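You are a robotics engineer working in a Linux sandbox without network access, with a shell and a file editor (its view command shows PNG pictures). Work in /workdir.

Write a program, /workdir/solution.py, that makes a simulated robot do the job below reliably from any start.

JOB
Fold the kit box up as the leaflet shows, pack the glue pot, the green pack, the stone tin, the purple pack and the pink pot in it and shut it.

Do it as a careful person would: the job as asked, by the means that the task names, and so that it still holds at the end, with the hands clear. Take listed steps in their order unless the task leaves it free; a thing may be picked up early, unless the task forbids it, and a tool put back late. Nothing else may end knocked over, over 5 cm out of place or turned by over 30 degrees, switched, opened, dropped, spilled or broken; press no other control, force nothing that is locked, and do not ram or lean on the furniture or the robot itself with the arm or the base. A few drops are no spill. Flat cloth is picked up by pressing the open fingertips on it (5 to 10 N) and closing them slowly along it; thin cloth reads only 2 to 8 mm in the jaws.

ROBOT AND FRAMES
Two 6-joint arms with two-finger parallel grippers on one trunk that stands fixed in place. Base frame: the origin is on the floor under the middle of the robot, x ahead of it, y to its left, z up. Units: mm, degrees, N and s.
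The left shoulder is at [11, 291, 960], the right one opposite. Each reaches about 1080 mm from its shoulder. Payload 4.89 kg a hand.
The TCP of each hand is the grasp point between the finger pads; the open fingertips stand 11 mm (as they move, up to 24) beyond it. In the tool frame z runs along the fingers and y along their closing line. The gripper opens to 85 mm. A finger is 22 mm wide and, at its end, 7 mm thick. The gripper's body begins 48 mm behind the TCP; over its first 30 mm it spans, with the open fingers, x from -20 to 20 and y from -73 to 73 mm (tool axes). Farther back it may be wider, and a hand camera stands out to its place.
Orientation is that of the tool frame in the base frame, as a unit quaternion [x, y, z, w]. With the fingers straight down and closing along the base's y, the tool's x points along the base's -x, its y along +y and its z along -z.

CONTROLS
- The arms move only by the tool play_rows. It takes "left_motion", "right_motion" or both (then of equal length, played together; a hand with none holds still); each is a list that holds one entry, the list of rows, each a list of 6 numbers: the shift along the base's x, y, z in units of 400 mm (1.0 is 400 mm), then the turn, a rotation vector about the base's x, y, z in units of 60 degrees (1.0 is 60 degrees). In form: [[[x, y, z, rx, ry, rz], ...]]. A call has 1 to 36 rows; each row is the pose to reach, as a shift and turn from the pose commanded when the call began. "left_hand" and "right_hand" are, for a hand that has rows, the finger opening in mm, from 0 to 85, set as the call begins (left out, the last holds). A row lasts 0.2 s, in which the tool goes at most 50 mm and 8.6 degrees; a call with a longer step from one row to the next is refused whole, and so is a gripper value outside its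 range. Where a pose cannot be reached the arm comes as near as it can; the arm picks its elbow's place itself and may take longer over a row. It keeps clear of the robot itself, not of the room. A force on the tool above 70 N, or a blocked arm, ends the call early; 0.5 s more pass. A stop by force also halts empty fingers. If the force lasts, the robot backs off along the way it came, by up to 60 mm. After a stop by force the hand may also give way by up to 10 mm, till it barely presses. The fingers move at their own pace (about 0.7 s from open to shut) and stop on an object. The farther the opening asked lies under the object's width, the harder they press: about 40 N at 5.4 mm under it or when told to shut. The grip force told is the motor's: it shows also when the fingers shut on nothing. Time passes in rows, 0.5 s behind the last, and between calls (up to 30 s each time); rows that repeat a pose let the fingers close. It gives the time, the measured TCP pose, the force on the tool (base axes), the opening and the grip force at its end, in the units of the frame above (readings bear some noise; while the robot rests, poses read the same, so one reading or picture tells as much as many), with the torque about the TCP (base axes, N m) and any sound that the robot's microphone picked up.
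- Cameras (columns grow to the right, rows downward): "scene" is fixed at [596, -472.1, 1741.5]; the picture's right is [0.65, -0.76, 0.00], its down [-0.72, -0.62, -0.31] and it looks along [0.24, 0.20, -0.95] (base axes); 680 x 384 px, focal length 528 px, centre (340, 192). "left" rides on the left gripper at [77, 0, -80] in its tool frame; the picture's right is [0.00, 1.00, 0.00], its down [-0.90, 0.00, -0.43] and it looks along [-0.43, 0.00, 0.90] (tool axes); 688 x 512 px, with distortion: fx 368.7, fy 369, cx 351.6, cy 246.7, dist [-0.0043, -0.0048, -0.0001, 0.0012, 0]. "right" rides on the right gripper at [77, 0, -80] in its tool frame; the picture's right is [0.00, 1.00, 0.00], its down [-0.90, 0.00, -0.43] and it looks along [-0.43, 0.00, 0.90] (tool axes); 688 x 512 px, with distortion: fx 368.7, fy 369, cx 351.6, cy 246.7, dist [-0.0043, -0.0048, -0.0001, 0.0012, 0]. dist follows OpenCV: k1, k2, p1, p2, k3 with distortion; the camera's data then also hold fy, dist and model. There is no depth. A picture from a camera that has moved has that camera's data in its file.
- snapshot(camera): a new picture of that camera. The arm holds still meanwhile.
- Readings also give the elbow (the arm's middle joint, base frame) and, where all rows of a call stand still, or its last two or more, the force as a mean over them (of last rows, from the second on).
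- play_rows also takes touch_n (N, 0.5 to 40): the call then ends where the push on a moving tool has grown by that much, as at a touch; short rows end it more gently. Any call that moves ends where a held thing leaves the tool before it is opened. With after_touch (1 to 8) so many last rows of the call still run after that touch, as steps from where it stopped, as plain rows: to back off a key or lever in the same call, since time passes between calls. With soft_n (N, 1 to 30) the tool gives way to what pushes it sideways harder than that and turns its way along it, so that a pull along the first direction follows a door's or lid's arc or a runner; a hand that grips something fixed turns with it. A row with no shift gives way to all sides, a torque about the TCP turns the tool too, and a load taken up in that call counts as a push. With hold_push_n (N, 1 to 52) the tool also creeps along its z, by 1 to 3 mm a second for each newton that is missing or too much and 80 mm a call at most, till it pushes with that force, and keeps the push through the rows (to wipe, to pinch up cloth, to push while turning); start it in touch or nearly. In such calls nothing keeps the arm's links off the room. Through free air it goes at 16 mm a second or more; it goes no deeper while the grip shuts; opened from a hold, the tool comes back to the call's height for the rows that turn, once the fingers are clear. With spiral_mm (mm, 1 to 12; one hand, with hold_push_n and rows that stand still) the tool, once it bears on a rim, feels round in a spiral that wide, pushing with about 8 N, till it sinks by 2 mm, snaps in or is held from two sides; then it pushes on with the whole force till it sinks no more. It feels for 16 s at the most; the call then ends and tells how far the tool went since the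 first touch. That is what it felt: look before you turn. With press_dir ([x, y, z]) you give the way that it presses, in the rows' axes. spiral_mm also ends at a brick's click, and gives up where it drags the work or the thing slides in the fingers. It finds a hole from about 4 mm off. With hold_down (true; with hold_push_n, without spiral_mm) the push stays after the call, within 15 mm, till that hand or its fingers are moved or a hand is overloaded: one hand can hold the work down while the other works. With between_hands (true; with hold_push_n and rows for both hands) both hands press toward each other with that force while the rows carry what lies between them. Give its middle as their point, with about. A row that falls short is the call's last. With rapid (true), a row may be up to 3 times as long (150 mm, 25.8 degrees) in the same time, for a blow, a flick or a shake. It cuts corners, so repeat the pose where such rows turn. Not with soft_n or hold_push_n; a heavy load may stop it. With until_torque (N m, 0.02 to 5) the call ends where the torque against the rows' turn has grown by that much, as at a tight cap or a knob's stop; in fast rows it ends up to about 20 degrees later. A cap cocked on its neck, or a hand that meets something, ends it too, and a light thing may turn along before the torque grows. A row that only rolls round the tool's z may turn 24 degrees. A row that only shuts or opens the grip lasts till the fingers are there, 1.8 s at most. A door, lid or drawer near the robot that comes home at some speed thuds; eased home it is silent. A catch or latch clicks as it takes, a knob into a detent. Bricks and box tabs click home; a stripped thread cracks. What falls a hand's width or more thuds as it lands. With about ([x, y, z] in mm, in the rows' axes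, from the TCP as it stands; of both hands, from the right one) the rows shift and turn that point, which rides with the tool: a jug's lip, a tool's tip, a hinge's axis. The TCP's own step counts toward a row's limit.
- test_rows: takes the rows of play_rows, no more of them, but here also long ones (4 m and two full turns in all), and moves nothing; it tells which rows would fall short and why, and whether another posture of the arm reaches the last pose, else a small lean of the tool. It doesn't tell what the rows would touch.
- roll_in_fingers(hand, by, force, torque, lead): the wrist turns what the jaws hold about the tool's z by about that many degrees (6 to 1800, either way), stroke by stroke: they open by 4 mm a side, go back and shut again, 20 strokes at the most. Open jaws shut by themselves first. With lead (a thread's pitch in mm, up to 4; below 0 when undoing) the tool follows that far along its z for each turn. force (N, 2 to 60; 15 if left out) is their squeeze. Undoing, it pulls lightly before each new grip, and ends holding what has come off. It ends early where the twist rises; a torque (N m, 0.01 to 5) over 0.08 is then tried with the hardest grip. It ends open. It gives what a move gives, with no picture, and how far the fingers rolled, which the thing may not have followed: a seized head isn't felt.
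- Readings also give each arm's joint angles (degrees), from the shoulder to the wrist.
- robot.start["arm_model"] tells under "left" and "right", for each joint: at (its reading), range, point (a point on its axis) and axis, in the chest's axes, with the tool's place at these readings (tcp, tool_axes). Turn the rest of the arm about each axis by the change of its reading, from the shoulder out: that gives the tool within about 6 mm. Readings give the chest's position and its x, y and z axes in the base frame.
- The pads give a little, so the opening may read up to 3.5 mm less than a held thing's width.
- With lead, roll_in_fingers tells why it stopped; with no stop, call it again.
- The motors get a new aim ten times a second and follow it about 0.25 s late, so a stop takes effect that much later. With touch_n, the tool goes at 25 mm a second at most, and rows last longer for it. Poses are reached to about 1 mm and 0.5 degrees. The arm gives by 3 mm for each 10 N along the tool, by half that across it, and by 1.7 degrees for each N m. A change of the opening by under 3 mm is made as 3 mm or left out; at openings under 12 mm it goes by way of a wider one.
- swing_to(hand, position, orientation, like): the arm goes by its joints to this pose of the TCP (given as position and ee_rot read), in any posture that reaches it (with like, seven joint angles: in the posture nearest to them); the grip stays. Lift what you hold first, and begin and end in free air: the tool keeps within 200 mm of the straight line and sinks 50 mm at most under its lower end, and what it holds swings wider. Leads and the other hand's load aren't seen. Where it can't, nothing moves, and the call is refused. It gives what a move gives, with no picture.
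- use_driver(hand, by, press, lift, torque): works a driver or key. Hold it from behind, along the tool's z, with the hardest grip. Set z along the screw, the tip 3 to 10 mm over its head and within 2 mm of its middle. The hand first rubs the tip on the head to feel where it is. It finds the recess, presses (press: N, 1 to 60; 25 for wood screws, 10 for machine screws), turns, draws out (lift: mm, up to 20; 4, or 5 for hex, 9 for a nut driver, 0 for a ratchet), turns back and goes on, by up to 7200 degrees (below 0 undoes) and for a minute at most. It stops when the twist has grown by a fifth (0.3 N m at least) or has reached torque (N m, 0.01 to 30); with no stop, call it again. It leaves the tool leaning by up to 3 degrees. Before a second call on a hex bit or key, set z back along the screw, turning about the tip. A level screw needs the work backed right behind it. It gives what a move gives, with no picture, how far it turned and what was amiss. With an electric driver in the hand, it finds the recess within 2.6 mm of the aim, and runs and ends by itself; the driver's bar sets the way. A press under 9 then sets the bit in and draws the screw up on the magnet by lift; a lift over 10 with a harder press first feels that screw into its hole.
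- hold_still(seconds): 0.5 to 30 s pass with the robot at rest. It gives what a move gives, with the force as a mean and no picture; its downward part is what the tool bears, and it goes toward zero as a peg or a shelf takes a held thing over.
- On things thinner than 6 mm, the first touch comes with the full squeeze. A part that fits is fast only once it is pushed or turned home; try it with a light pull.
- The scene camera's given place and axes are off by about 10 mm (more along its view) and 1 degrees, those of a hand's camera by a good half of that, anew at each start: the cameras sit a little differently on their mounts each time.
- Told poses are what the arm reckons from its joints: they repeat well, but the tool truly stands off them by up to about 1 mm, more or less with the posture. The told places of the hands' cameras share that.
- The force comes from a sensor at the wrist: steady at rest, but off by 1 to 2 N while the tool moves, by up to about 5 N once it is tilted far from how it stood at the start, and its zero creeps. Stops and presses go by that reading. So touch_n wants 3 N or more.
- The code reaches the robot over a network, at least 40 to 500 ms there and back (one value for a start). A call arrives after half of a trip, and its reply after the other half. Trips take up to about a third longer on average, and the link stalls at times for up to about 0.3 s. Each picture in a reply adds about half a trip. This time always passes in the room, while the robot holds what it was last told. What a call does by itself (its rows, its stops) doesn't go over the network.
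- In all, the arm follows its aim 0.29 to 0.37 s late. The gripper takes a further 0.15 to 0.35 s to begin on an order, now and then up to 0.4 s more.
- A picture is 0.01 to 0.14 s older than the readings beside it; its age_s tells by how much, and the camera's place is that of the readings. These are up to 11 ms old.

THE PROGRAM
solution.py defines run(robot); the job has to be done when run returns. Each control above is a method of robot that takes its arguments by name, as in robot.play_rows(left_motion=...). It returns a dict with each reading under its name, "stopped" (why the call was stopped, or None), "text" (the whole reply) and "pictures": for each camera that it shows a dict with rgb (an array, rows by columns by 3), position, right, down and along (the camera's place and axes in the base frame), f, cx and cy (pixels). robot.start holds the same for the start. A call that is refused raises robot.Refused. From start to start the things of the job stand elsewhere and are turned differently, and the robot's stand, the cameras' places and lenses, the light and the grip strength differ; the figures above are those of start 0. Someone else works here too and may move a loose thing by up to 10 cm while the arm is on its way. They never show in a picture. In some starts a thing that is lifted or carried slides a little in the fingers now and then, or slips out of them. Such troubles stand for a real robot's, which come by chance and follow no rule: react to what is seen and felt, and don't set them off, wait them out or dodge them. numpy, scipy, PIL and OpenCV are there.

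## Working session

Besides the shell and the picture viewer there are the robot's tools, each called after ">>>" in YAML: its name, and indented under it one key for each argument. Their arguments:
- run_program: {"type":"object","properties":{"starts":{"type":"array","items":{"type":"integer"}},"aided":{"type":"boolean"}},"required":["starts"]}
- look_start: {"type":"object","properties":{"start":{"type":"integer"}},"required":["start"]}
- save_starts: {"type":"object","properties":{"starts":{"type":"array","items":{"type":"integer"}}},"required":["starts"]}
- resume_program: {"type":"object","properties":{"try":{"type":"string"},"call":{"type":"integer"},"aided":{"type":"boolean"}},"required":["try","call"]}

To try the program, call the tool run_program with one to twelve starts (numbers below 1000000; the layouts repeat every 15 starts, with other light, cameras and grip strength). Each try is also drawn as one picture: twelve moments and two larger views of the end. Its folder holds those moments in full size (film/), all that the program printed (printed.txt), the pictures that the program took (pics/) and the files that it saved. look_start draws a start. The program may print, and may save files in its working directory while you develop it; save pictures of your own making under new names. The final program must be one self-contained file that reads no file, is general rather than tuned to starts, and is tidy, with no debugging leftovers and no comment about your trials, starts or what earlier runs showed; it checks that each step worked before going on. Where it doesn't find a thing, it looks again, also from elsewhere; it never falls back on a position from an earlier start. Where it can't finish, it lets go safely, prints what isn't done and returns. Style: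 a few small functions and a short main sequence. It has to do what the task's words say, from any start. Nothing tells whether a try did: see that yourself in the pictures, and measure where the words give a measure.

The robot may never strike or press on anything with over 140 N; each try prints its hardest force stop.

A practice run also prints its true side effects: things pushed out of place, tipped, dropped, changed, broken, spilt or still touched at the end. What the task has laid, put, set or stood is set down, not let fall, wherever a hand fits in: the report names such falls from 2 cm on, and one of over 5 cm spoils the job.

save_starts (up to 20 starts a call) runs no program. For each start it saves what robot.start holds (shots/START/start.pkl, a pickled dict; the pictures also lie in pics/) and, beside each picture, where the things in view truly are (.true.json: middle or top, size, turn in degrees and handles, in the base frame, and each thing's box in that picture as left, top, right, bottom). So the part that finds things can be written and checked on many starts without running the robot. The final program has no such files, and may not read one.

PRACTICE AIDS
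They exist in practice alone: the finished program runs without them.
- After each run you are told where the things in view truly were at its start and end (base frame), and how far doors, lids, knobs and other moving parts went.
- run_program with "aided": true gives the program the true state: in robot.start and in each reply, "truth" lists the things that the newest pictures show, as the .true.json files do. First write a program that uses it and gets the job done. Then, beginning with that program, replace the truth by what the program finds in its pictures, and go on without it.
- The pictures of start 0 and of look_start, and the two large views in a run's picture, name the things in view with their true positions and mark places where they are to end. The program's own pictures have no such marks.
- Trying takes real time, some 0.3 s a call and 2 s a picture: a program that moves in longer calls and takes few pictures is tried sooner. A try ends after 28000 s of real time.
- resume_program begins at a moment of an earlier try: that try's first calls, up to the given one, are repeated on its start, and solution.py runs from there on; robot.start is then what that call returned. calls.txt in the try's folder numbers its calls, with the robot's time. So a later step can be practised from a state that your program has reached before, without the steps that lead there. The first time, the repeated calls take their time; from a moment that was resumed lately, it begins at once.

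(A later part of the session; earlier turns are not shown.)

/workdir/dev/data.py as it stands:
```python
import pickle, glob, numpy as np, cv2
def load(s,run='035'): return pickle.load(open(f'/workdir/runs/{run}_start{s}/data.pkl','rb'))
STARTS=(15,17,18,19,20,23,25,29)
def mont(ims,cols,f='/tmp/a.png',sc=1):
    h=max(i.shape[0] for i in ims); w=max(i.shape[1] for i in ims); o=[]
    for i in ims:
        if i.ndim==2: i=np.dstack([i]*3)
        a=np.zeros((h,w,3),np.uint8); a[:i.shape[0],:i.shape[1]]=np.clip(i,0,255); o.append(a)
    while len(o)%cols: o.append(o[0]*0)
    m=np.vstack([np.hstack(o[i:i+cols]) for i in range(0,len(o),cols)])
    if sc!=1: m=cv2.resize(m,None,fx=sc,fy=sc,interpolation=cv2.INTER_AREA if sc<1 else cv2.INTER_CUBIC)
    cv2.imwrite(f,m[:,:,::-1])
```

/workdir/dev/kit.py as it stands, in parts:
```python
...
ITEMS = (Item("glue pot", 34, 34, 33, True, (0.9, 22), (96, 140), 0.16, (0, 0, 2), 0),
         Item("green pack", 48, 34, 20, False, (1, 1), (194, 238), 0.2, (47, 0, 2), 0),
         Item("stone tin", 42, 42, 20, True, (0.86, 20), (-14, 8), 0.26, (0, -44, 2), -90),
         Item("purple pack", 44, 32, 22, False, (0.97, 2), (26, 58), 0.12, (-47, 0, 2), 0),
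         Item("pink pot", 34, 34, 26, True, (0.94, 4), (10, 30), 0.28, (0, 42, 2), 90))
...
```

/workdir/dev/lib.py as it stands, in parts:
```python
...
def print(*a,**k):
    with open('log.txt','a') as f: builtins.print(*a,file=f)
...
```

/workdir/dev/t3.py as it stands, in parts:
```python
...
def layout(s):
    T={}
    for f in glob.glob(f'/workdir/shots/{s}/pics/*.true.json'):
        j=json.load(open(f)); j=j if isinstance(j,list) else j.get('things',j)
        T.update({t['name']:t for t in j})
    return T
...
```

```bash
cd /workdir; sed -n 330,660p dev/kit.py
```

```text
    def is_bare(self, *points, lean=None):
        """Whether no card is to be seen at these points of the box's frame, at a first or a second look."""
        points = self.box.point(points)
        patches = points[:, None] + grid((-3, 0, 3), (-8, -4, 0, 4, 8), 0).reshape(-1, 3)
        for aside in (0, 30):
            picture = self.shoot(points.mean(0) + (aside, 0, 0), lean=lean)
            card = picture.sample(picture.card, patches)
            if (((card > 0.72) & (card < 2.7)).mean(1) < 0.5).all():
                return True
        return False

    def note_items(self, picture):
        spots = self.tray + grid(np.arange(-140, 370), np.arange(WALL, -20), 1)
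        found = {item: find_item(picture, item, spots) for item in ITEMS}
        self.seen.update({item: sighting for item, sighting in found.items() if sighting.score > 0.82})
        return found

    def find_item(self, item):
        """Look where the item was last, then all over the table, till it is seen whole."""
        targets = [self.seen.pop(item).place] if item in self.seen else []
        targets += [self.tray + (x, y, 0) for x, y in ((220, -250), (220, -500), (-30, -200), (130, -380), (130, -100))]
        sightings = []
        for target in targets:
            sightings.append(self.note_items(self.shoot(target))[item])
            if item in self.seen:
                return self.seen[item]
        best = max(sightings, key=lambda sighting: sighting.score)
        if best.score < 0.5:
            raise Stuck(f"the {item.name} is not to be seen")
        self.seen[item] = best
        return best


# ---------------------------------------------------------------- moving

class Arms:
    def __init__(self, robot):
        self.robot, self.state = robot, robot.start
        self.correction = {hand: np.zeros(3) for hand in HANDS}
        self.aim = {hand: self.pose(hand) for hand in HANDS}
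        self.asked = {hand: self.gap(hand) for hand in HANDS}
        self.pressing, self.clicks = set(), 0

    def pose(self, hand):
        return self.state[hand + "_position"] + self.correction[hand], Rot.from_quat(self.state[hand + "_ee_rot"])

    def correct_height(self, hand, by):
        self.correction[hand] += by * UP
        self.aim[hand] = self.aim[hand][0] + by * UP, self.aim[hand][1]

    def force(self, hand):
        return np.array(self.state[hand + "_force"], float)

    def gap(self, hand):
        return self.state[hand + "_finger_gap"]

    def holds(self, hand):
        return self.gap(hand) > self.asked[hand] + 1.5

    def play(self, paths, **options):
        """One call with a row for each pose of each hand's path; gives the reason if it fell short."""
        paths = {hand: [within_reach(hand, pose) for pose in path] for hand, path in paths.items()}
        for hand, path in paths.items():
            self.asked[hand] = options.get(hand + "_hand", self.asked[hand])
            start, start_rot = self.aim[hand]
            rows = [[*(place - start) / 400, *(rot * start_rot.inv()).as_rotvec(degrees=True) / 60] for place, rot in path]
            options[hand + "_motion"] = [np.array(rows).tolist()]
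        self.state = self.robot.play_rows(**options)
        self.clicks += self.state.get("heard", "").count("click")
        why = self.state["stopped"] or next((key for key in self.state if "out of reach" in key), "")
        self.aim.update({hand: self.pose(hand) for hand in HANDS} if why else
                        {hand: path[-1] for hand, path in paths.items()})
        return why

    def move(self, hand, *poses, step=40.0, gap=None, rest=0, touch=None):
        """Go through the poses on straight lines; with `touch`, tells whether something was met."""
        path = [self.aim[hand]]
        for place, rot in poses:
            start, start_rot = path[-1]
            swing = (rot * start_rot.inv()).as_rotvec()
            count = int(max(np.linalg.norm(place - start) / step, np.linalg.norm(swing) / 0.135)) + 1
            path += [(start + (place - start) * k, Rot.from_rotvec(swing * k) * start_rot)
                     for k in np.arange(1, count + 1) / count]
        path = path[1:] + path[-1:] * rest
        options = {name: float(value) for name, value in ((hand + "_hand", gap), ("touch_n", touch)) if value is not None}
        for first in range(0, len(path), 36):
            why = self.play({hand: path[first:first + 36]}, **options)
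            if "left the tool" in why:
                row = re.search(r"row (\d+)", why)
                return self.move(hand, *path[first + int(row[1]) - 1 if row else -1:], step=step, touch=touch)
            if why and touch and "as was asked" in why:
                return True
            if why:
                raise Stuck(why)
        return False

    def shift(self, hand, by, **how):
        place, rot = self.aim[hand]
        return self.move(hand, (place + by, rot), **how)

    def travel(self, hand, pose, height, gap=None):
        """Rise to `height`, cross over and stop above the pose."""
        place, rot = self.aim[hand]
        self.move(hand, (np.array([*place[:2], max(place[2], height)]), rot),
                  (np.array([*pose[0][:2], max(pose[0][2], height)]), pose[1]), gap=gap)

    def grip(self, hand, gap):
        self.move(hand, gap=min(gap, 85), rest=5)

    def wait(self, seconds):
        self.state = self.robot.hold_still(seconds=seconds)

    def feel_height(self, hand, place):
        """The height at which the shut fingertips meet something, about `place`."""
        rot = attitude(0 if hand == "right" else -45, 20)
        corner = rot.apply([HALF, 0, TIP])
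        self.move(hand, (place - corner + 90 * UP, rot), (place - corner + 25 * UP, rot), gap=0)
        if not self.shift(hand, -50 * UP, step=4, touch=5):
            raise Stuck("the table is not to be felt")
        height = self.pose(hand)[0][2] + corner[2]
        self.shift(hand, 60 * UP)
        return height

    def downward(self, hand):
        """The way to press so that the arm's give does not drag the work sideways."""
        back = (SHOULDERS[hand] - self.aim[hand][0]) * (1, 1, 0)
        way = 0.16 * back / span(back) - UP
        return way / np.linalg.norm(way)

    def press(self, hand, newtons):
        """Press down, and keep pressing while the other hand works."""
        self.pressing.add(hand)
        self.play({hand: [self.aim[hand]] * 8}, hold_push_n=newtons, hold_down=True,
                  press_dir=self.downward(hand).tolist())

    def let_up(self, hand):
        if hand in self.pressing:
            self.pressing.remove(hand)
            self.shift(hand, -45 * self.downward(hand), step=8, rest=1)
            self.aim[hand] = self.pose(hand)[0], self.aim[hand][1]


# ---------------------------------------------------------------- folding

class Folder:
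    """The hands' work on the card, for a box that stands at `box`."""

    def __init__(self, arms, box):
        self.arms, self.box = arms, box

    def reach(self, hand, pose, gap=0, above=15.0, height=100):
        self.arms.travel(hand, pose, self.box.origin[2] + height, gap)
        self.arms.move(hand, (pose[0] + UP * above, pose[1]))

    def hold(self, hand, spot, rot):
        pose = self.box.pose([*spot, 2 + HALF * abs(rot.apply([1, 0, 0])[2])], rot)
        self.reach(hand, pose)
        self.arms.move(hand, pose, step=6)
        self.arms.press(hand, 45)

    def slide(self, goal, front):
        """Draw the card to the goal and square it, with one fingertip on the lid and one at `front`."""
        def at(hand, share, depth):
            frame = Frame(*(self.box.origin + (goal - self.box.origin) * share), self.box.yaw * (1 - share))
            if hand == "left":
                return frame.pose((0, front + depth / 8, 7 - depth), attitude(-75, 28))
            return frame.pose((0, -190 - depth / 8, 5.5 - depth), attitude(-70, 18))

        def course(hand):
            """The hand that has farther to go presses harder."""
            depth = 4 + 7 * ways[hand] / max(ways.values())
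            shares = np.linspace(0, 1 + 2 / max(ways.values()), 26)
            return ([at(hand, 0, d) for d in (-9, -3, 3, depth, depth)] + [at(hand, share, depth) for share in shares]
                    + [at(hand, shares[-1], d) for d in (3, -3, -15)])

        ways = {hand: span(at(hand, 1, 0)[0] - at(hand, 0, 0)[0]) for hand in HANDS}
        for hand in reversed(HANDS):
            self.reach(hand, at(hand, 0, 0))
        self.arms.play({hand: course(hand) for hand in HANDS})

    def on_flap(self, flap, rot, u, z):
        """The pose that has the finger's leading edge `u` outside the flap's hinge and `z` over the table."""
        lead = (-HALF * np.sign(rot.apply([1, 0, 0]) @ flap.out), 0, TIP)
        return self.box.pose(np.array([*flap.hinge, 0]) + flap.out * u + UP * z, rot, lead)

    def pry(self, hand, flap, rot):
        """Catch the edge of a flap that lies on the table and lift it by friction."""
        out = self.box.rot.apply(flap.out)
        for squeeze in (15, 18, 21, 24):
            self.reach(hand, self.on_flap(flap, rot, flap.length + 8, 0), height=100 if squeeze == 15 else 50)
            self.arms.move(hand, self.on_flap(flap, rot, flap.length + 8, -2), step=5)
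            for radius in flap.length - np.arange(2, 14, 2):
                self.arms.move(hand, self.on_flap(flap, rot, radius, -2), step=4, rest=1)
                if self.arms.force(hand) @ out > 6:
                    break
            radius -= (squeeze - self.arms.force(hand) @ out) / 3
            arc = [(radius - a / 15) * unit(a) for a in (0, 3, 6, 10, 14, 19, 24, 30, 37, 45)]
            self.arms.move(hand, *[self.on_flap(flap, rot, u, z - 2) for u, z, _ in arc], rest=10)
            caught = self.arms.force(hand) @ (out + UP) > 5
            u, z, _ = (flap.length + 10) * unit(45)
            self.arms.move(hand, self.on_flap(flap, rot, u, z), self.on_flap(flap, rot, flap.length + 10, z), step=8)
            if caught:
                break

    def crease(self, hand, flap, rot, angle, start=17, clear=8):
        """Get under a raised flap, fold it over to `angle` and hold it there till the crease has set."""
        def at(a):
            c, s, _ = unit(a)
            if a < 90:
                return self.on_flap(flap, rot, flap.length * c + s - 2 * c, flap.length * s - 12)
            return self.on_flap(flap, rot, (flap.length - 12) * c + s, 1 + (flap.length - 12) * s - c)

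        self.arms.move(hand, *[self.on_flap(flap, rot, flap.length + clear, z) for z in (30, 3)], step=12)
        self.arms.move(hand, *[at(a) for a in np.linspace(start, angle, 24)])
        self.arms.wait(SET_TIME)
        self.arms.move(hand, *[at(a) for a in np.linspace(angle, angle * SET - 25, 8)])

    def ear(self, hand, sx, sy, rot):
        def at(a):
            c, s, _ = unit(a)
            along, push = np.array([-sx * s, sy * c, 0]), np.array([-sx * c, -sy * s, 0])
            x, y = np.abs(push @ rot.as_matrix()[:, :2])
            finger = 1 + max(HALF * x + 6.5 * y, 7.5 * x + 13 * y)
            return self.box.pose((86 * sx, 77.5 * sy, 22) + along * 42 - push * finger, rot)

        self.reach(hand, at(-55), above=45)
        self.arms.move(hand, at(-55), step=12)
        self.arms.move(hand, *[at(a) for a in np.linspace(-45, 145, 28)])
        self.arms.wait(SET_TIME)
        self.arms.move(hand, *[at(a) for a in np.linspace(145, 145 * SET - 15, 8)])
        self.arms.shift(hand, UP * 50, step=15)

    def side(self, sx):
        out = np.array([sx, 0, 0])
        self.hold("left", (-22 * sx, 20), attitude(-90, 28))
        self.pry("right", Flap((86 * sx, 20), out, 51.5), attitude(0))
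        self.crease("right", Flap((86 * sx, -45), out, 51.5), attitude(0), 158)

    def back_ears(self):
        self.hold("left", (0, 35), attitude(-90, 28))
        for sx in (1, -1):
            self.ear("right", sx, -1, attitude(0))

    def front_ears(self):
        self.hold("right", (0, -35), attitude(90, 25))
        for sx in (1, -1):
            self.ear("left", sx, 1, attitude(-45, 22, -45) if sx > 0 else attitude(-90, 8))

    def front_panel(self, hinge, length, angle):
        flap = Flap((0, hinge), unit(90), length)
        self.hold("right", (0, -35), attitude(90, 25))
        self.pry("left", flap, attitude(-90))
        self.crease("left", flap, attitude(-90), angle)
        self.arms.shift("left", self.box.rot.apply([0, 20, 10]))

    def press_home(self, pose, gap):
        """Press till the tabs click; a tight pinch brakes the wall, and a slack one lets the tabs miss their slots."""
        clicks = self.arms.clicks
        for newtons in (33, 39, 46, 52):
            self.arms.let_up("right")
            self.arms.grip("left", gap)
            self.arms.move("right", pose, step=5)
            self.arms.press("right", newtons)
            if self.arms.clicks > clicks:
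                break
            gap += 1.2 if self.arms.state["left_finger_force"] > 8 else -1.5

    def lock_front(self):
        """Roll the inner wall down between the left fingers, then press its tabs home with the right."""
        def at(u, z, lean, gap=32):
            rot = attitude(-90, lean, 90)
            side = np.sign(rot.apply([0, 1, 0])[1])
            return self.box.pose((-35, 80.5 + u, z), rot, (0, side * gap / 2, tip_depth(gap)))

        self.hold("right", (0, -35), attitude(90, 25))
        self.reach("left", at(65, 38, 50), gap=32, above=30, height=120)
        self.arms.move("left", at(65, 38, 50), at(30, 38, 50), at(1, 41, 50), at(1, 41, 25), at(1, 41, 0), at(1, 18, 0),
                       step=6)
        for gap, z in ((24, 15), (17, 13), (8.5, 12)):
            self.arms.move("left", at(1, z, 0, gap), gap=gap, rest=6)
        self.arms.let_up("right")
        rot = attitude(180, 30, -90)
        self.arms.move("right", self.box.pose((62, 0, 90), rot), self.box.pose((62, 77, 72), rot))
        self.press_home(self.box.pose((62, 77, 60), rot), gap)
        self.arms.grip("left", 25)
        self.arms.shift("left", UP * 70, step=15)
        self.arms.let_up("right")
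        self.arms.move("right", self.box.pose((62, -60, 110), rot))

    def wing(self, sx):
        out = np.array([sx, 0, 0])
        self.hold("left", (-20 * sx, -170), attitude(-90, 20))
        self.pry("right", Flap((82 * sx, -200), out, 43), attitude(0))
        self.crease("right", Flap((82 * sx, -245), out, 43), attitude(0), 165)

    def lid_flap(self):
        self.hold("left", (0, -170), attitude(-90, 20))
        self.pry("right", Flap((0, -285), unit(-90), 44), attitude(90))
        self.crease("right", Flap((35, -285), unit(-90), 44), attitude(90), 108)

    def back_wall(self):
        """Lift the lid by its flap till a finger fits under it, then crease the back wall upright."""
        def at(angle):
            c, s, _ = unit(angle)
            return self.box.pose((0, -80 - 205.5 * c, 1 + 205.5 * s), attitude(-90, 0.6 * angle, 90), (0, 0, TIP + 14))

        self.hold("left", (0, 15), attitude(-90, 28))
        self.reach("right", at(0), gap=50, above=45)
        self.arms.move("right", at(0), step=10)
        self.arms.grip("right", 0)
        self.arms.move("right", *[at(a) for a in np.linspace(2, 42, 16)], rest=10)
        self.arms.move("right", *[at(a) for a in np.linspace(42, 22, 6)])
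        self.arms.grip("right", 50)
        self.arms.shift("right", self.arms.aim["right"][1].apply([0, 0, -50]), step=15)
        self.arms.travel("right", self.box.pose((0, -335, 100), attitude(90)), self.box.origin[2] + 160, gap=0)
        self.crease("right", Flap((0, -80), unit(-90), 206), attitude(90), 91, start=6, clear=40)

    def shut(self):
        """The open right hand swings the back wall and the lid over, while the left one tucks the flap in."""
        def behind(y, z, lean):
            rot = attitude(90, lean, -90)
            return self.box.pose((0, y, z), rot, (0, 49.5 * np.sign(rot.apply([0, 1, 0])[1]), tip_depth(85)))

        def on_wall(angle):
            c, s, _ = unit(angle)
            return behind(-83 - 206 * c, 206 * s - 20, max(0, 0.875 * (angle - 50)))

        def on_lid(slope):
            c, s, _ = unit(slope)
            lean = min(35, slope + 15)
            lift = 1 + 7 * max(0, unit(lean - slope)[1])
```

```bash
cd /workdir; sed -n 660,950p dev/kit.py
```

```text
            lift = 1 + 7 * max(0, unit(lean - slope)[1])
            reach = 80 + 8 * np.clip(1 - slope / 20, 0, 1)
            return behind(-80 + reach * c - lift * s, 54 + reach * s + lift * c, lean)

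        def by_flap(y, z):
            return self.box.pose((0, y, z), attitude(-90, 18), (-HALF, 0, TIP))

        def on_flap(slope, fold):
            return by_flap(*((-80, 54, 0) + 152 * unit(slope) + 26 * unit(slope - fold) + unit(slope - fold + 90))[:2])

        top = self.box.pose((0, 81.5, 54), attitude(-90, 30))
        self.arms.move("right", behind(-300, 200, 0), gap=85)
        self.reach("left", top, height=120)
        self.arms.move("left", top, step=6)
        self.arms.press("left", 15)
        self.arms.move("right", behind(-300, 50, 0), *map(on_wall, np.linspace(20, 90, 18)))
        self.arms.move("right", on_lid(90), step=10)
        self.arms.move("right", *map(on_lid, np.linspace(87, 38, 16)))
        self.arms.let_up("left")
        self.arms.move("left", by_flap(125, 80), step=15)
        self.arms.move("right", *map(on_lid, np.linspace(35, 21, 8)))
        self.arms.move("left", *[on_flap(21, fold) for fold in np.linspace(45, 114, 16)])
        self.arms.move("left", *[on_flap(slope, 114) for slope in np.linspace(20, 15, 6)])
        self.arms.move("right", *map(on_lid, np.linspace(20, 10, 6)))
        self.arms.shift("left", self.box.rot.apply([0, 40, 10]), step=6)
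        self.arms.move("right", *map(on_lid, np.linspace(9, -3, 8)))
        self.arms.wait(SET_TIME)
        self.arms.shift("right", self.box.rot.apply([0, -15, 60]), step=8)


# ---------------------------------------------------------------- packing

def grip_pose(item, place, grip):
    """The pose that has the item standing at `place` between the ends of the pads."""
    c, s, _ = unit(grip.lean)
    rot = attitude(grip.heading, grip.lean)
    height = max(5, item.height - 17) + HALF * s + 7 * c
    return place + UP * height - rot.apply([0, 0, tip_depth(grip.width) - 7]), rot


def hand_balls(pose, width):
    """Centres and radii of balls round the right hand's open fingertips, knuckles, camera and three wrist joints."""
    corners = [(HALF, width / 2 + 18, 15), (-HALF, width / 2 + 18, 15), (20, 73, -60), (-20, 73, -60), (100, 22, -80)]
    hand = pose[0] + pose[1].apply(np.vstack([corners, np.multiply(corners, (1, -1, 1))]))
    return np.vstack([hand, wrist_joints("right", pose)]), np.array([0] * len(hand) + [45, 45, 63])


class Packer:
    """The right hand's work on the things, by what the eye has seen."""

    def __init__(self, arms, eye):
        self.arms, self.eye = arms, eye
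        self.box_stands = False

    def room(self, item, points, radii):
        """How far the balls keep from the other things, the box's walls and its open lid."""
        x, y, z = self.eye.box.local(points).T
        gaps = [z - radii + 8]
        if self.box_stands:
            gaps.append(np.maximum(abs(np.maximum(abs(x) - 86, abs(y) - 77)), z - 54) - radii)
            gaps.append(np.max([abs(x) - 86, abs(y + 187) - 68, z - np.minimum(164, -0.73 * y)], axis=0) - radii)
        for other, sighting in self.eye.seen.items():
            if other is not item:
                radius = np.hypot(other.length, 0 if other.round else other.width) / 2
                gaps.append(np.maximum(span(points - sighting.place) - radius, z - other.height - 6) - radii)
        return np.min(gaps)

    def cost(self, item, place, grip):
        """Low for an upright grip with room round it, endless for one out of reach."""
        pose = grip_pose(item, place, grip)
        points, radii = hand_balls(pose, grip.width)
        if overreach("right", pose) > -6 or points[-3, 1] < self.eye.tray[1] + WALL + 190:
            return np.inf
        crowding = max(0, 8 - self.room(item, points, radii))
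        return grip.lean + abs(grip.heading) / 20 + 2 * abs(grip.askew) + 4 * crowding

    def plan(self, item, *goals):
        """The best grip here and at the goals; a pack may have to be taken askew."""
        _, place, yaw = self.eye.seen[item]
        if item.round:
            ways = [(heading, item.width, 0) for heading in range(-140, 141, 10)]
        else:
            ways = [(yaw + 90 * quarter + askew, (item.width, item.length)[quarter % 2], askew)
                    for quarter in range(-2, 3) for askew in range(-30, 31, 10)]
        grips = [Grip(heading, lean, width, askew) for heading, width, askew in ways if abs(heading) <= 140
                 for lean in range(0, 46, 3)]
        cost, grip = min((max(self.cost(item, at, grip) for at in (place, *goals)), grip) for grip in grips)
        if cost == np.inf:
            raise Stuck(f"the {item.name} is out of reach")
        return grip

    def free_spot(self, item):
        """A place on the table that is clear of the box's way and of the other things, and easy to reach."""
        spots = (self.eye.tray + grid(np.arange(175, 290, 5), np.arange(WALL + 205, -140, 5), 0)).reshape(-1, 3)
        costs = span(spots - self.eye.seen[item].place) / 10 + np.maximum(0, span(spots - SHOULDERS["right"]) - 890)
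        costs += 20 * np.maximum(0, 185 - self.eye.box.local(spots)[:, 0])
        for other, sighting in self.eye.seen.items():
            if other is not item:
                costs += 20 * np.maximum(0, 72 - span(spots - sighting.place))
        return spots[costs.argmin()]

    def check_hold(self):
        if not self.arms.holds("right"):
            raise Stuck("it is not in the fingers")

    def pick(self, item, grip):
        place, rot = grip_pose(item, self.eye.seen[item].place, grip)
        back = rot.apply([0, 0, -1])
        self.arms.move("right", (place + 90 * back, rot), (place + 45 * back, rot), gap=grip.width + 18 + abs(grip.askew) / 3)
        if self.arms.move("right", (place, rot), step=5, rest=1, touch=8):
            raise Stuck("something is in the fingers' way")
        self.arms.grip("right", grip.width - 4)
        self.check_hold()
        self.arms.move("right", (place + 22 * UP, rot), (place + 22 * UP + 22 * back, rot), step=10)

    def carry(self, item, grip, route):
        """Take the item by the route's places and headings, and set it down under the last."""
        self.pick(item, grip)
        self.arms.move("right", *[grip_pose(item, place, grip._replace(heading=heading)) for place, heading in route],
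                       step=25)
        self.check_hold()
        drop = UP * (route[-1][0][2] - self.eye.table)
        self.eye.seen[item] = self.eye.seen[item]._replace(place=route[-1][0] - drop)
        self.arms.shift("right", -drop - 3 * UP, step=5, touch=6)
        self.arms.grip("right", self.arms.gap("right") + 12)
        self.arms.shift("right", 20 * UP + self.arms.aim["right"][1].apply([0, 0, -50]), step=12)

    def put_aside(self, item):
        spot = self.free_spot(item)
        grip = self.plan(item, spot)
        self.carry(item, grip, [(spot + LOW, grip.heading + grip.askew)])

    def put_in(self, item):
        """Take the item round the open lid to its place in the box; an awkward one is put aside instead."""
        box, place, grip = self.eye.box, self.eye.seen[item].place, self.plan(item)
        x, y, _ = box.local(place)
        if (grip.lean > 18 or grip.askew) and x > 86:
            return self.put_aside(item)
        goal, heading, ways = box.point(item.spot), box.yaw + item.heading, []
        if y < -95:
            clear = 100 - box.local(hand_balls(grip_pose(item, box.origin, grip), grip.width)[0][:-3])[:, 0].min()
            place = box.point((clear, -95, 0))
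            ways = [box.point((clear, y, 0)) + LOW, place + LOW] if x < clear else [place + LOW]
        ways.append(place + (goal - place) * 10 / max(span(goal - place), 10) + HIGH)
        self.carry(item, grip, [(way, grip.heading) for way in ways]
                   + [((place + goal) / 2 + HIGH, (grip.heading + heading) / 2), (goal + HIGH, heading)])


# ---------------------------------------------------------------- the job

class Job:
    def __init__(self, robot):
        self.arms = Arms(robot)
        self.eye = Eye(self.arms)
        self.packer = Packer(self.arms, self.eye)
        self.task = "find the things"

    def withdraw(self):
        """Park the left hand and lift the right one off the box."""
        for hand in HANDS:
            self.arms.let_up(hand)
        self.arms.travel("left", (np.array([560, 290, self.eye.table + 220]), attitude(0)), self.eye.table + 130)
        self.arms.shift("right", UP * max(0, self.eye.table + 200 - self.arms.aim["right"][0][2]))

    def let_go(self):
        """Set down what the right hand may hold, open both hands and lift them."""
        if self.arms.gap("right") > 20 and self.arms.holds("right"):
            self.arms.shift("right", -UP * 80, step=5, touch=6)
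        for hand in HANDS:
            self.arms.let_up(hand)
            if self.arms.aim[hand][0][2] < self.eye.table + 190:
                self.arms.grip(hand, self.arms.gap(hand) + 16)
                self.arms.shift(hand, 20 * UP + self.arms.aim[hand][1].apply([0, 0, -50]), step=12)

    def achieve(self, task, step, done, tries=3):
        """Repeat a step till it is seen to have worked."""
        self.task = task
        for _ in range(tries):
            try:
                step()
            except Stuck as trouble:
                print(f"Trouble in the step '{task}': {trouble}")
                self.let_go()
            self.withdraw()
            if done():
                return print("Done:", task)
        raise Stuck("it did not work in several goes")

    def find_box(self, edges):
        """Hands for the box as it now stands, with the right one out of the left one's way."""
        self.eye.find_box(edges)
        self.arms.move("right", (self.eye.tray + (0, WALL + 230, 230), attitude(0)))
        return Folder(self.arms, self.eye.box)

    def settle(self, edges, place, slack=7, front=20):
        """Find the box and, if it is to stand at a place and is off by more than `slack`, slide it there."""
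        hands = self.find_box(edges)
        for _ in range(0 if place is None else 3):
            goal = self.eye.tray + place
            if span(goal - hands.box.origin) < slack and abs(hands.box.yaw) < slack / 2.5:
                break
            hands.slide(goal, front)
            self.eye.box = Frame(*goal, 0)
            self.withdraw()
            hands = self.find_box(edges)
        return hands

    def fold(self, task, edges, place, step, *bare, **how):
        """Do a fold, after which there is to be no card at the points `bare`."""
        self.achieve(task, lambda: step(self.settle(edges, place, slack=18)), lambda: self.eye.is_bare(*bare, **how))

    def put_aside_unless(self, item, is_fine):
        def done():
            return is_fine(self.eye.find_item(item).place)

        if not done():
            self.achieve(f"move the {item.name} to a better place", lambda: self.packer.put_aside(item), done, 5)

    def prepare(self):
        """Find everything, draw the blank to where both hands reach it, and the things to where the right one does."""
        def is_clear(place):
            return place[0] > self.eye.tray[0] + 162

        self.withdraw()
        self.eye.survey()
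        self.withdraw()
        for item in ITEMS:
            if item not in self.eye.seen or not is_clear(self.eye.seen[item].place):
                self.put_aside_unless(item, is_clear)
        self.settle(LID, FOLD_PLACE, front=165)
        for item in ITEMS:
            self.put_aside_unless(item, lambda place: is_clear(place) and self.packer.plan(item).lean <= 12)

    def fold_tub(self):
        def fold(task, step, *bare):
            self.fold(task, LID, FOLD_PLACE, step, *bare)

        ear_places = (-108, -101, -94, -87, 87, 94, 101, 108)
        fold("raise the far side", lambda hands: hands.side(1), (120, 0, 0))
        fold("raise the near side", lambda hands: hands.side(-1), (-120, 0, 0))
        fold("fold the back ears in", Folder.back_ears, *[(x, -112, 30) for x in ear_places])
        fold("fold the front ears in", Folder.front_ears, *[(x, 112, 30) for x in ear_places])
        fold("crease the inner wall", lambda hands: hands.front_panel(137, 53, 150), (0, 172, 0))
        fold("raise the front wall", lambda hands: hands.front_panel(80.5, 59.5, 88), (0, 134, 0))
        fold("lock the front wall", Folder.lock_front, (0, 97, 0))

    def fold_lid(self):
        def fold(task, step, *bare):
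            self.fold(task, TUB, PACK_PLACE, step, *bare)

        self.settle(LID, PACK_PLACE)
        fold("fold the lid's flap", Folder.lid_flap, (0, -322, 0))
        fold("fold the far wing", lambda hands: hands.wing(1), (112, -225, 0))
        fold("fold the near wing", lambda hands: hands.wing(-1), (-112, -225, 0))
        fold("raise the back wall", Folder.back_wall, (0, -285, 0))
        self.packer.box_stands = True

    def pack(self, item):
        def is_packed():
            self.eye.find_box(TUB)
            return span(self.eye.find_item(item).place - self.eye.box.point(item.spot)) < 8

        if not is_packed():
            self.achieve(f"pack the {item.name}", lambda: self.packer.put_in(item), is_packed, 7)

    def shut(self):
        self.fold("shut the lid", TUB, None, Folder.shut, *[(84, y, 65) for y in (55, -20, -75, -130)], lean=28)


def run(robot):
    job = Job(robot)
    try:
        job.prepare()
        job.fold_tub()
        job.fold_lid()
        for item in ITEMS:
            job.pack(item)
        job.shut()
    except (Stuck, robot.Refused) as trouble:
        print(f"Not done: {job.task} ({trouble}), and all that follows it.")
        try:
            job.let_go()
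            job.withdraw()
        except (Stuck, robot.Refused) as trouble:
            print("The hands could not be drawn back:", trouble)
```

```bash
cd /workdir; cat dev/devrun.py dev/spy.py; cat dev/dry.py; cat dev/kin.py
```

```text
"""dev harness: logs vision against truth"""
import kit, numpy as np, traceback, pickle
from spy import *
def tbox(T):
    if 'kit box' not in T: return None
    b=T['kit box']; c=np.array(b['centre'][:2]); P=[(0,0)];Q=[c]
    for n,l in (('front wall',(0,80.5)),('back wall',(0,-80)),('left side',(86,0)),('right side',(-86,0)),('lid',(0,-133)),('lid flap',(0,-285)),('inner wall',(0,139.3))):
        t=T.get('kit box '+n)
        if t and abs(t['pivot'][2]-741)<2: P.append(l);Q.append(t['pivot'][:2])
    P=np.array(P)@[1,1j]; Q=np.array(Q)@[1,1j]
    yaw=np.degrees(np.angle(np.sum((Q-Q.mean())*np.conj(P-P.mean())))) if len(P)>1 else b['yaw']%360-180
    o=Q.mean()-P.mean()*np.exp(1j*np.radians(yaw)); return np.array([o.real,o.imag,yaw])
def install(r):
    kit.print=lambda *a: (log('##',*a),print(*a))[0]
    fb=kit.find_box
    def find_box(picture,near,edges):
        b=fb(picture,near,edges); t=tbox(r.now)
        if b: e=np.r_[b.origin[:2],b.yaw]; log('BOX',len(edges),f1(e),'err',f1(e-t) if t is not None else None,'share %.2f'%kit.fit_box([picture],b,edges)[1])
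        else: log('BOX none')
        return b
    kit.find_box=find_box
    fi=kit.Eye.find_item
    def find_item(s,item):
        g=fi(s,item); t=r.truth.get(item.name)
        log('ITEM',item.name,'%.2f'%g.score,f1(g.place),g.yaw,'err',t and (f1(g.place[:2]-t['centre'][:2]),(g.yaw-t['yaw']+90)%180-90,t['centre'][2],t['tilt'])); return g
    kit.Eye.find_item=find_item
    ib=kit.Eye.is_bare
    def is_bare(s,*p,**k):
        v=ib(s,*p,**k); log('BARE',p,v,r.state()); return v
    kit.Eye.is_bare=is_bare
    pl=kit.Packer.plan
    def plan(s,item,*g):
        v=pl(s,item,*g); log('PLAN',item.name,v,[f1(x) for x in g]); return v
    kit.Packer.plan=plan
    sv=kit.Eye.survey
    def survey(s):
        sv(s); log('SURVEY',f1(s.tray),f1(s.mount),f1(s.box.origin),s.box.yaw); pickle.dump((s.tray,s.mount,s.table),open('cal.pkl','wb'))
    kit.Eye.survey=survey
def run(robot,body=None):
    r=Spy(robot); install(r)
    try: (body or kit.run)(r)
    except Exception: log('ERR',traceback.format_exc())
    log('END',r.last['time'])
"""dev wrapper: logs calls, clearances and truth"""
import numpy as np, builtins, json, pickle
from kin import *
SH={'right side':'RS','left side':'LS','right front ear':'RF','left front ear':'LF','right back ear':'RB','left back ear':'LB','front wall':'FW','wall top':'WT','inner wall':'IW','back wall':'BW','lid':'LID','lid flap':'FL','right lid wing':'RW','left lid wing':'LW'}
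def log(*a):
    with open('log.txt','a') as f: builtins.print(*a,file=f)
def f1(v): return '['+' '.join(f'{x:.1f}' for x in v)+']'
class Spy:
    def __init__(s,robot,check=True):
        s.r=robot; s.start=robot.start; s.Refused=robot.Refused; s.last=robot.start; s.truth={}; s.now={}; s.n=0; s.K=load(7); s.check=check; s.shown=''
        s.upd(robot.start)
    def upd(s,r):
        s.now={t['name']:t for t in r.get('truth') or []}; s.truth.update(s.now)
    def ang(s,k): return s.truth['kit box '+{v:k for k,v in SH.items()}[k]]['now']
    def state(s):
        b=s.now.get('kit box')
        return ' '.join(f"{v}={s.now['kit box '+k]['now']:.0f}" for k,v in SH.items() if 'kit box '+k in s.now and abs(s.now['kit box '+k]['now'])>1.5)+(f" @{b['centre'][0]:.0f},{b['centre'][1]:.0f},{b['centre'][2]:.0f},{b['yaw']%360-180:.0f},t{b['tilt']}" if b else '')
    def clear(s,kw):
        l=s.last; out=[]; n=max(len(kw.get(h+'_motion',[[]])[0]) for h in ('left','right'))
        q={h:np.array(l[h+'_joint angles'])[IDX] for h in s.K}; m=[999,999,999]
        for i in sorted(set(list(range(2,n,3))+[n-1])):
            S={}
            for h in s.K:
                if h+'_motion' in kw:
                    row=np.array(kw[h+'_motion'][0][i]); p=np.array(l[h+'_position'])+row[:3]*400; R=Rot.from_rotvec(row[3:]*60,degrees=True)*Rot.from_quat(l[h+'_ee_rot'])
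                    q[h],e=s.K[h].ik(p,R.as_matrix(),q[h],25)
                    if e>2: out.append(f'IK!{h}{e:.0f}')
                S[h]=arm_spheres(s.K[h],q[h],kw.get(h+'_hand',l[h+'_finger_gap']))
            a,b=np.vstack(S['left']),np.vstack(S['right'])
            m[0]=min(m[0],gapd(a,b)); m[1]=min(m[1],(b[:,1]-b[:,3]).min()+590)
        if m[0]<25: out.append(f'ARMS{m[0]:.0f}')
        if m[1]<25: out.append(f'WALL{m[1]:.0f}')
        return ' '.join(sorted(set(out)))
    def __getattr__(s,name):
        def call(**kw):
            c=s.clear(kw) if name=='play_rows' and s.check else ''
            r=getattr(s.r,name)(**kw); s.upd(r); s.n+=1
            if 'time' in r:
                s.last=r
                odd=[f'{k}: {v}'[:140] for k,v in r.items() if not k.startswith('stopped') and not any(k.endswith(e) for e in ('position','ee_rot','force','torque','gap','angles','elbow','axes','text','time','truth','pictures',' of','pressing with'))]
                hs=[h for h in ('left','right') if h+'_motion' in kw] or ['left','right']
                st=s.state(); 
                log(f"{s.n} {r['time']:.0f}s",*[f"{h[0].upper()}{f1(r[h+'_position'])} F{f1(r[h+'_force'])} g{r[h+'_finger_gap']:.0f}/{r[h+'_finger_force']:.0f}" for h in hs],(r['stopped'] or '')[:60],*odd,c,'|',st if st!=s.shown else ''); s.shown=st
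            return r
        return call
import kit, numpy as np, pickle, sys
from kit import *
import spy, kin, os, traceback
V=os.environ.get('V')
from t3 import layout
class Refused(Exception): pass
class Fake:
    Refused=Refused
    def __init__(s,n):
        s.start=pickle.load(open(f'/workdir/shots/{n}/start.pkl','rb')); s.st={k:v for k,v in s.start.items() if k not in('pictures','truth','arm_model')}; s.st['stopped']=None
        s.K=kin.load(n); s.q={h:np.array(s.st[h+'_joint angles'])[kin.IDX] for h in HANDS}; s.tag=''; s.wall=-590; s.worst={}; s.force=0
    def note(s,k,v):
        if V and v<(20 if k=='arms' else 5): print('  ',s.tag,k,round(v),np.round(s.st['left_position']),np.round(s.st['right_position']),Rot.from_quat(s.st['right_ee_rot']).apply([[0,0,1],[1,0,0]]).round(2).tolist(),[f.name for f in traceback.extract_stack()[-7:-3]])
        key=(s.tag,k); s.worst[key]=min(s.worst.get(key,999),v)
    def hold_still(s,seconds): s.st['time']+=seconds; return dict(s.st)
    def play_rows(s,**kw):
        hs=[h for h in HANDS if h+'_motion' in kw]; n=len(kw[hs[0]+'_motion'][0]); assert 1<=n<=36,n
        P={h:(np.array(s.st[h+'_position']),Rot.from_quat(s.st[h+'_ee_rot'])) for h in HANDS}
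        for h in hs:
            r=np.vstack([np.zeros(6),kw[h+'_motion'][0]]); assert np.linalg.norm(np.diff(r[:,:3],axis=0),axis=1).max()*400<=50
            R=Rot.from_rotvec(r[:,3:]*60,degrees=True); assert np.degrees((R[1:]*R[:-1].inv()).magnitude()).max()<=8.6
            if h+'_hand' in kw: g=kw[h+'_hand']; assert 0<=g<=85; s.st[h+'_finger_gap']=g+4*(g>20 and g<50); s.st[h+'_finger_force']=0
        for i in range(n):
            for h in hs:
                row=np.array(kw[h+'_motion'][0][i]); p=P[h][0]+row[:3]*400; R=Rot.from_rotvec(row[3:]*60,degrees=True)*P[h][1]
                s.st[h+'_position'],s.st[h+'_ee_rot']=p,R.as_quat()
                if i%2==0 or i==n-1:
                    s.q[h],e=s.K[h].ik(p,R.as_matrix(),s.q[h],25)
                    if e>1: s.note('IK'+h,-e)
            if i%4==0 or i==n-1:
                S={h:kin.arm_spheres(s.K[h],s.q[h],s.st[h+'_finger_gap']) for h in HANDS}; a,b=np.vstack(S['left']),np.vstack(S['right'])
                s.note('arms',kin.gapd(a[::2],b[::2])); s.note('wall',(b[:,1]-b[:,3]).min()-s.wall)
                if s.lid:
                    l=s.lid.local(b[:,:3]); d=np.maximum(np.maximum(abs(l[:,0])-86,abs(l[:,1]+187)-65),l[:,2]-np.minimum(164,(-l[:,1]-80)*.73+58))-b[:,3]; s.note('lid',d.min())
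        if 'hold_push_n' in kw and len(kw[hs[0]+'_motion'][0])==8: s.st['heard']='click'
        if 'hold_push_n' in kw: s.st[hs[0]+'_position']=s.st[hs[0]+'_position']+np.array(kw['press_dir'])*kw['hold_push_n']/1.5
        s.st['time']+=n*.2+.8
        for h in HANDS: s.st[h+'_force']=[0,0,20.]
        return dict(s.st)
    def snapshot(s,camera): return {'pictures':{'right':None}}
def dry(n,fold=True):
    r=Fake(n); r.lid=None; T=layout(n); dy=T['brown tray']['centre'][1]-153; r.wall=-590+dy
    kit.Picture=lambda *a:None; kit.print=lambda *a:print('   ',*a) if not a[0].startswith('Done') else None
    rng=np.random.default_rng(int(os.environ.get('SEED',0))); off=np.array([*eval(os.environ.get('OFF','(0,0,0)'))],float)
    def fb(p,near,e):
        if near.yaw==0 and off.any(): return Frame(*(near.origin+(*off[:2],0)),off[2])
        return near
    if not hasattr(kit,'wr'): kit.wr=kit.within_reach
    def wr(h,p):
        o=kit.overreach(h,p)
        if o>0: r.note('clamp'+h+('LOW' if p[0][2]<800 else ''),-o)
        return kit.wr(h,p)
    kit.within_reach=wr
    kit.find_box=fb; Packer.check_hold=lambda *a:None
    def survey(s):
        s.shoot((730,40),0,10,400); s.tray=np.array([727,151+dy,740.]); m=s.tray+FOLD_PLACE+(55,0,0)
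        for y,h,l,d in ((10, 0, 25, 300), (-70, 50, 5, 380), (-40, -60, 15, 400), (-10, 0, -10, 430)): s.shoot(m+(0,y,0),h,l,d)
        b=T['kit box']; s.box=Frame(*b['centre'][:2],740,b['yaw']%360-180)
        for it in ITEMS: s.seen[it]=Sighting(1,np.array([*T[it.name]['centre'][:2],741.]),(T[it.name]['yaw']+90)%180-90)
    Eye.survey=survey
    def bare(s,*p,lean=None): s.shoot(s.box.point(p).mean(0),lean=lean); return True
    Eye.is_bare=bare
    def fi(s,it): s.shoot(s.seen[it].place); return s.seen[it]
    Eye.find_item=fi
    Arms.force=lambda s,h: np.array([0,0,20.])
    if V and not hasattr(Packer,'pl'):
        Packer.pl=Packer.plan; Packer.plan=lambda s,it,*g:(lambda v:(print(it.name,s.eye.seen[it].place,v,g),v)[1])(s.pl(it,*g))
    j=Job(r); ach=j.achieve
    def achieve(task,*a): r.tag=task; ach(task,*a)
    j.achieve=achieve
    try:
        j.prepare()
        if fold: j.fold_tub(); j.fold_lid()
        else: r.tag='slide'; j.settle(LID,FOLD_PLACE); j.settle(LID,PACK_PLACE)
        r.lid=j.eye.box; j.packer.box_stands=True
        for it in ITEMS: j.pack(it)
        r.lid=None
        if fold: j.shut()
    except Stuck as e: print('STUCK',j.task,e)
    print(n,round(r.st['time']),[(k,round(v)) for k,v in r.worst.items() if v<(20 if k[1]=='arms' else 8)],flush=True)
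if __name__=='__main__':
    for a in sys.argv[1:]: dry(int(a.rstrip('f')),a.endswith('f'))
import numpy as np, pickle
from scipy.spatial.transform import Rotation as Rot
DOWN = Rot.from_quat([0,1,0,0])
def rz(a): return Rot.from_euler('z',a,degrees=True)
def ry(a): return Rot.from_euler('y',a,degrees=True)
def rx(a): return Rot.from_euler('x',a,degrees=True)
IDX=[0,1,3,4,5,6]
def rod(a,t):
    K=np.array([[0,-a[2],a[1]],[a[2],0,-a[0]],[-a[1],a[0],0]])
    return np.eye(3)+np.sin(t)*K+(1-np.cos(t))*K@K
class Kin:
    def __init__(s,start,h):
        m=start['arm_model'][h]; c=np.array(start['chest position'])
        s.q0=np.array(m['at'])[IDX]; s.ax=np.array(m['axis'])[IDX]; s.ax/=np.linalg.norm(s.ax,axis=1)[:,None]
        s.pt=np.array(m['point'])[IDX]+c; s.tcp=np.array(m['tcp'])+c; s.R0=np.array(m['tool_axes']).T
        s.rng=np.array(m['range'])[IDX]
    def fk(s,q):
        R=np.eye(3); t=np.zeros(3); ax=[]; pt=[]
        for i in range(6):
            ax.append(R@s.ax[i]); pt.append(R@s.pt[i]+t)
            Ri=rod(s.ax[i],np.radians(q[i]-s.q0[i]))
            t=t+R@(s.pt[i]-Ri@s.pt[i]); R=R@Ri
        return R@s.tcp+t, R@s.R0, np.array(ax), np.array(pt)
    def ik(s,p,Rm,q=None,it=60):
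        q=np.array(s.q0 if q is None else q,float)
        for _ in range(it):
            P,R,ax,pt=s.fk(q)
            e=np.r_[np.array(p)-P, 300*Rot.from_matrix(Rm@R.T).as_rotvec()]
            if np.linalg.norm(e)<0.1: break
            J=np.vstack([np.cross(ax,P-pt).T,300*ax.T])
            dq=np.degrees(np.linalg.solve(J.T@J+100*np.eye(6),J.T@e))
            dq*=min(1,15/np.abs(dq).max())
            q=np.clip(q+dq,s.rng[:,0],s.rng[:,1])
        return q,np.linalg.norm(e)
def load(i=7):
    st=pickle.load(open(f'/workdir/shots/{i}/start.pkl','rb'))
    return {h:Kin(st,h) for h in ('left','right')}
def ori(az,tilt,roll=0): return rz(az)*ry(-tilt)*rz(roll)*DOWN
def seg(a,b,r,d=12):
    a=np.array(a,float); b=np.array(b,float); n=max(2,int(np.linalg.norm(b-a)/d)+2)
    return np.c_[np.linspace(a,b,n),np.full(n,r)]
def tipz(gap):
    s=(42.5-gap/2); dy=37-s+0.0   # spring link 57 long
    return 11+np.sqrt(57.15**2-(dy)**2)-np.sqrt(57.15**2-37**2)
def hand_spheres(gap=0):
    g=gap/2; t=tipz(gap); S=[]
    for sg in (1,-1):
        for x in (-7,0,7):
            S.append(seg((x,sg*(g+3.5),t-3.5),(x,sg*(g+3.5),t-36),3.5,4))
        for x in (-3,3): S.append(seg((x,sg*(g+8),t-10),(x,sg*(g+8),t-36),5,5))
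        ko=60+13*gap/85
        for x in (-7,7):
            S.append(seg((x,sg*(g+6),t-44),(x,sg*(g+25),t-50),7,6))
            S.append(seg((x,sg*(g+25),t-50),(x,sg*(ko-7),-62-20*gap/85),7,7))
        for x in (-13,13): S.append(seg((x,sg*(g+6),t-44),(x,sg*13,-80),6.5,7))
        S.append(seg((0,sg*(ko-8),-62-20*gap/85),(0,sg*30,-88),10,8))
        S.append(seg((0,sg*22,-70),(0,sg*22,-85),20,8))
    S.append(seg((0,0,-68),(0,0,-70),20))
    S.append(seg((0,0,-112),(0,0,-200),38.5))
    for y in (-8,8): S.append(seg((81,y,-86),(85,y,-95),14)); S.append(seg((-47,y,-76),(-47,y,-92),12,8))
    S.append(seg((37,0,-110),(75,0,-92),8))
    return np.vstack(S)
def arm_spheres(k,q,gap=0):
    P,R,ax,pt=k.fk(q); h=hand_spheres(gap); h[:,:3]=h[:,:3]@R.T+P
    z=R[:,2]; W=P-242*z; n=ax[3]*np.sign((W-pt[3])@ax[3]); 
    a5=ax[4]*np.sign((pt[4]-W)@ax[4]); W4=W+99.7*a5; F=W4-127*n
    b=pt[0]; E=pt[2]+n*((F-pt[2])@n)
    S=[seg(W+40*z,W-25*z,42,15),seg(W,W4+25*a5,42,15),seg(W4,F-25*n,42,15),seg(F,E,42,25),seg(E-10*n,E+150*n,60,25),seg(E+131*n,b+138*n,55,30)]
    return h,np.vstack(S)
def gapd(A,B):
    d=np.linalg.norm(A[:,None,:3]-B[None,:,:3],axis=2)-A[:,None,3]-B[None,:,3]
    return d.min()
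```

```bash
cd /workdir/dev; cat > far.py <<'E'
import numpy as np
from t3 import layout
from kit import ITEMS
rng=np.random.default_rng(0)
rows=[]
for n in range(15):
    T=layout(n); P=np.array([T[i.name]['centre'][:2] for i in ITEMS])
    dr=np.hypot(*(P-(60,-420)).T); dl=np.hypot(*(P-(60,420)).T)
    print(n,[tuple(np.round(p).astype(int).tolist()) for p in P],np.round(dr).astype(int))
    rows.append(P)
P=np.array(rows)
a=rng.uniform(0,2*np.pi,(4000,1,1)); d=rng.uniform(50,100,(4000,1,1))
Q=P[None]+np.stack([d*np.cos(a),d*np.sin(a)],-1)
dr=np.hypot(Q[...,0]-60,Q[...,1]+420); dl=np.hypot(Q[...,0]-60,Q[...,1]-420)
d0=np.hypot(P[...,0]-60,P[...,1]+420); far=d0.argmax(1)
for R in (1060,1070,1080,1090,1100,1110,1120):
    print(R,'any item R %.3f both %.3f'%((dr>R).mean(),(np.minimum(dr,dl)>R).mean()),' farthest item R %.3f both %.3f'%((dr[:,np.arange(15),far]>R).mean(),(np.minimum(dr,dl)[:,np.arange(15),far]>R).mean()))
E
python3 far.py; grep -n "ITEM\|PLAN\|##" ../runs/038_start44/log.txt | head -40; tail -5 ../runs/038_start44/log.txt
```

```text
0 [(976, -88), (1012, -204), (952, -333), (1007, -447), (1024, -365)] [974 976 896 947 966]
1 [(944, -353), (914, -478), (991, -15), (985, -139), (981, -473)] [ 887  856 1015  967  923]
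2 [(997, -195), (911, -133), (928, -232), (977, -355), (965, -437)] [964 898 888 919 905]
3 [(965, -32), (975, -115), (906, -282), (970, -288), (944, -360)] [985 964 857 920 886]
4 [(978, -110), (992, -183), (996, -259), (1024, -17), (962, -466)] [ 969  962  950 1045  903]
5 [(980, -159), (974, -265), (1004, -399), (838, 7), (947, -470)] [956 927 944 887 888]
6 [(951, -87), (952, -223), (917, -326), (1004, -362), (976, -464)] [951 913 862 946 917]
7 [(957, -94), (986, -201), (951, -314), (934, -426), (998, -401)] [954 952 897 874 938]
8 [(998, -252), (976, -12), (972, -166), (991, -424), (924, -481)] [ 953 1003  947  931  866]
9 [(953, -80), (991, -169), (988, -246), (977, -320), (980, -442)] [956 964 944 922 920]
10 [(941, -4), (992, -283), (821, -39), (975, -107), (1002, -207)] [974 942 851 967 966]
11 [(1008, -57), (938, -13), (972, -220), (1023, -400), (956, -411)] [1015  968  934  963  896]
12 [(964, -221), (997, -68), (989, -142), (998, -382), (1014, -291)] [ 926 1001  970  939  963]
13 [(1008, -180), (982, -94), (963, -276), (987, -450), (906, -387)] [978 978 914 927 847]
14 [(1012, -112), (985, -199), (912, -374), (1000, -293), (1012, -427)] [1001  951  853  949  952]
1060 any item R 0.027 both 0.021  farthest item R 0.120 both 0.095
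1070 any item R 0.017 both 0.013  farthest item R 0.084 both 0.064
1080 any item R 0.011 both 0.008  farthest item R 0.056 both 0.041
1090 any item R 0.007 both 0.005  farthest item R 0.036 both 0.024
1100 any item R 0.004 both 0.002  farthest item R 0.020 both 0.012
1110 any item R 0.002 both 0.001  farthest item R 0.010 both 0.006
1120 any item R 0.001 both 0.001  farthest item R 0.006 both 0.003
42:ITEM glue pot 0.94 [1013.7 -113.0 743.7] 0 err ('[1.7 -1.0]', 71.0, 756.0, 0)
43:PLAN glue pot Grip(heading=0, lean=24, width=34, askew=0) []
44:PLAN glue pot Grip(heading=0, lean=24, width=34, askew=0) ['[908.0 -151.0 742.7]']
48:## Trouble in the step 'move the glue pot to a better place': it is not in the fingers
54:ITEM glue pot 0.92 [1067.2 -31.8 743.7] 0 err ('[1.2 -0.8]', 69.0, 756.0, 0)
55:## Not done: move the glue pot to a better place (the glue pot is out of reach), and all that follows it.
ITEM glue pot 0.92 [1067.2 -31.8 743.7] 0 err ('[1.2 -0.8]', 69.0, 756.0, 0)
## Not done: move the glue pot to a better place (the glue pot is out of reach), and all that follows it.
56 136s L[559.7 289.7 960.8] F[0.4 0.0 -0.2] g0/31   | 
57 137s R[894.7 -113.3 1005.9] F[1.4 0.5 -0.9] g85/0   | 
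END 137.4
```

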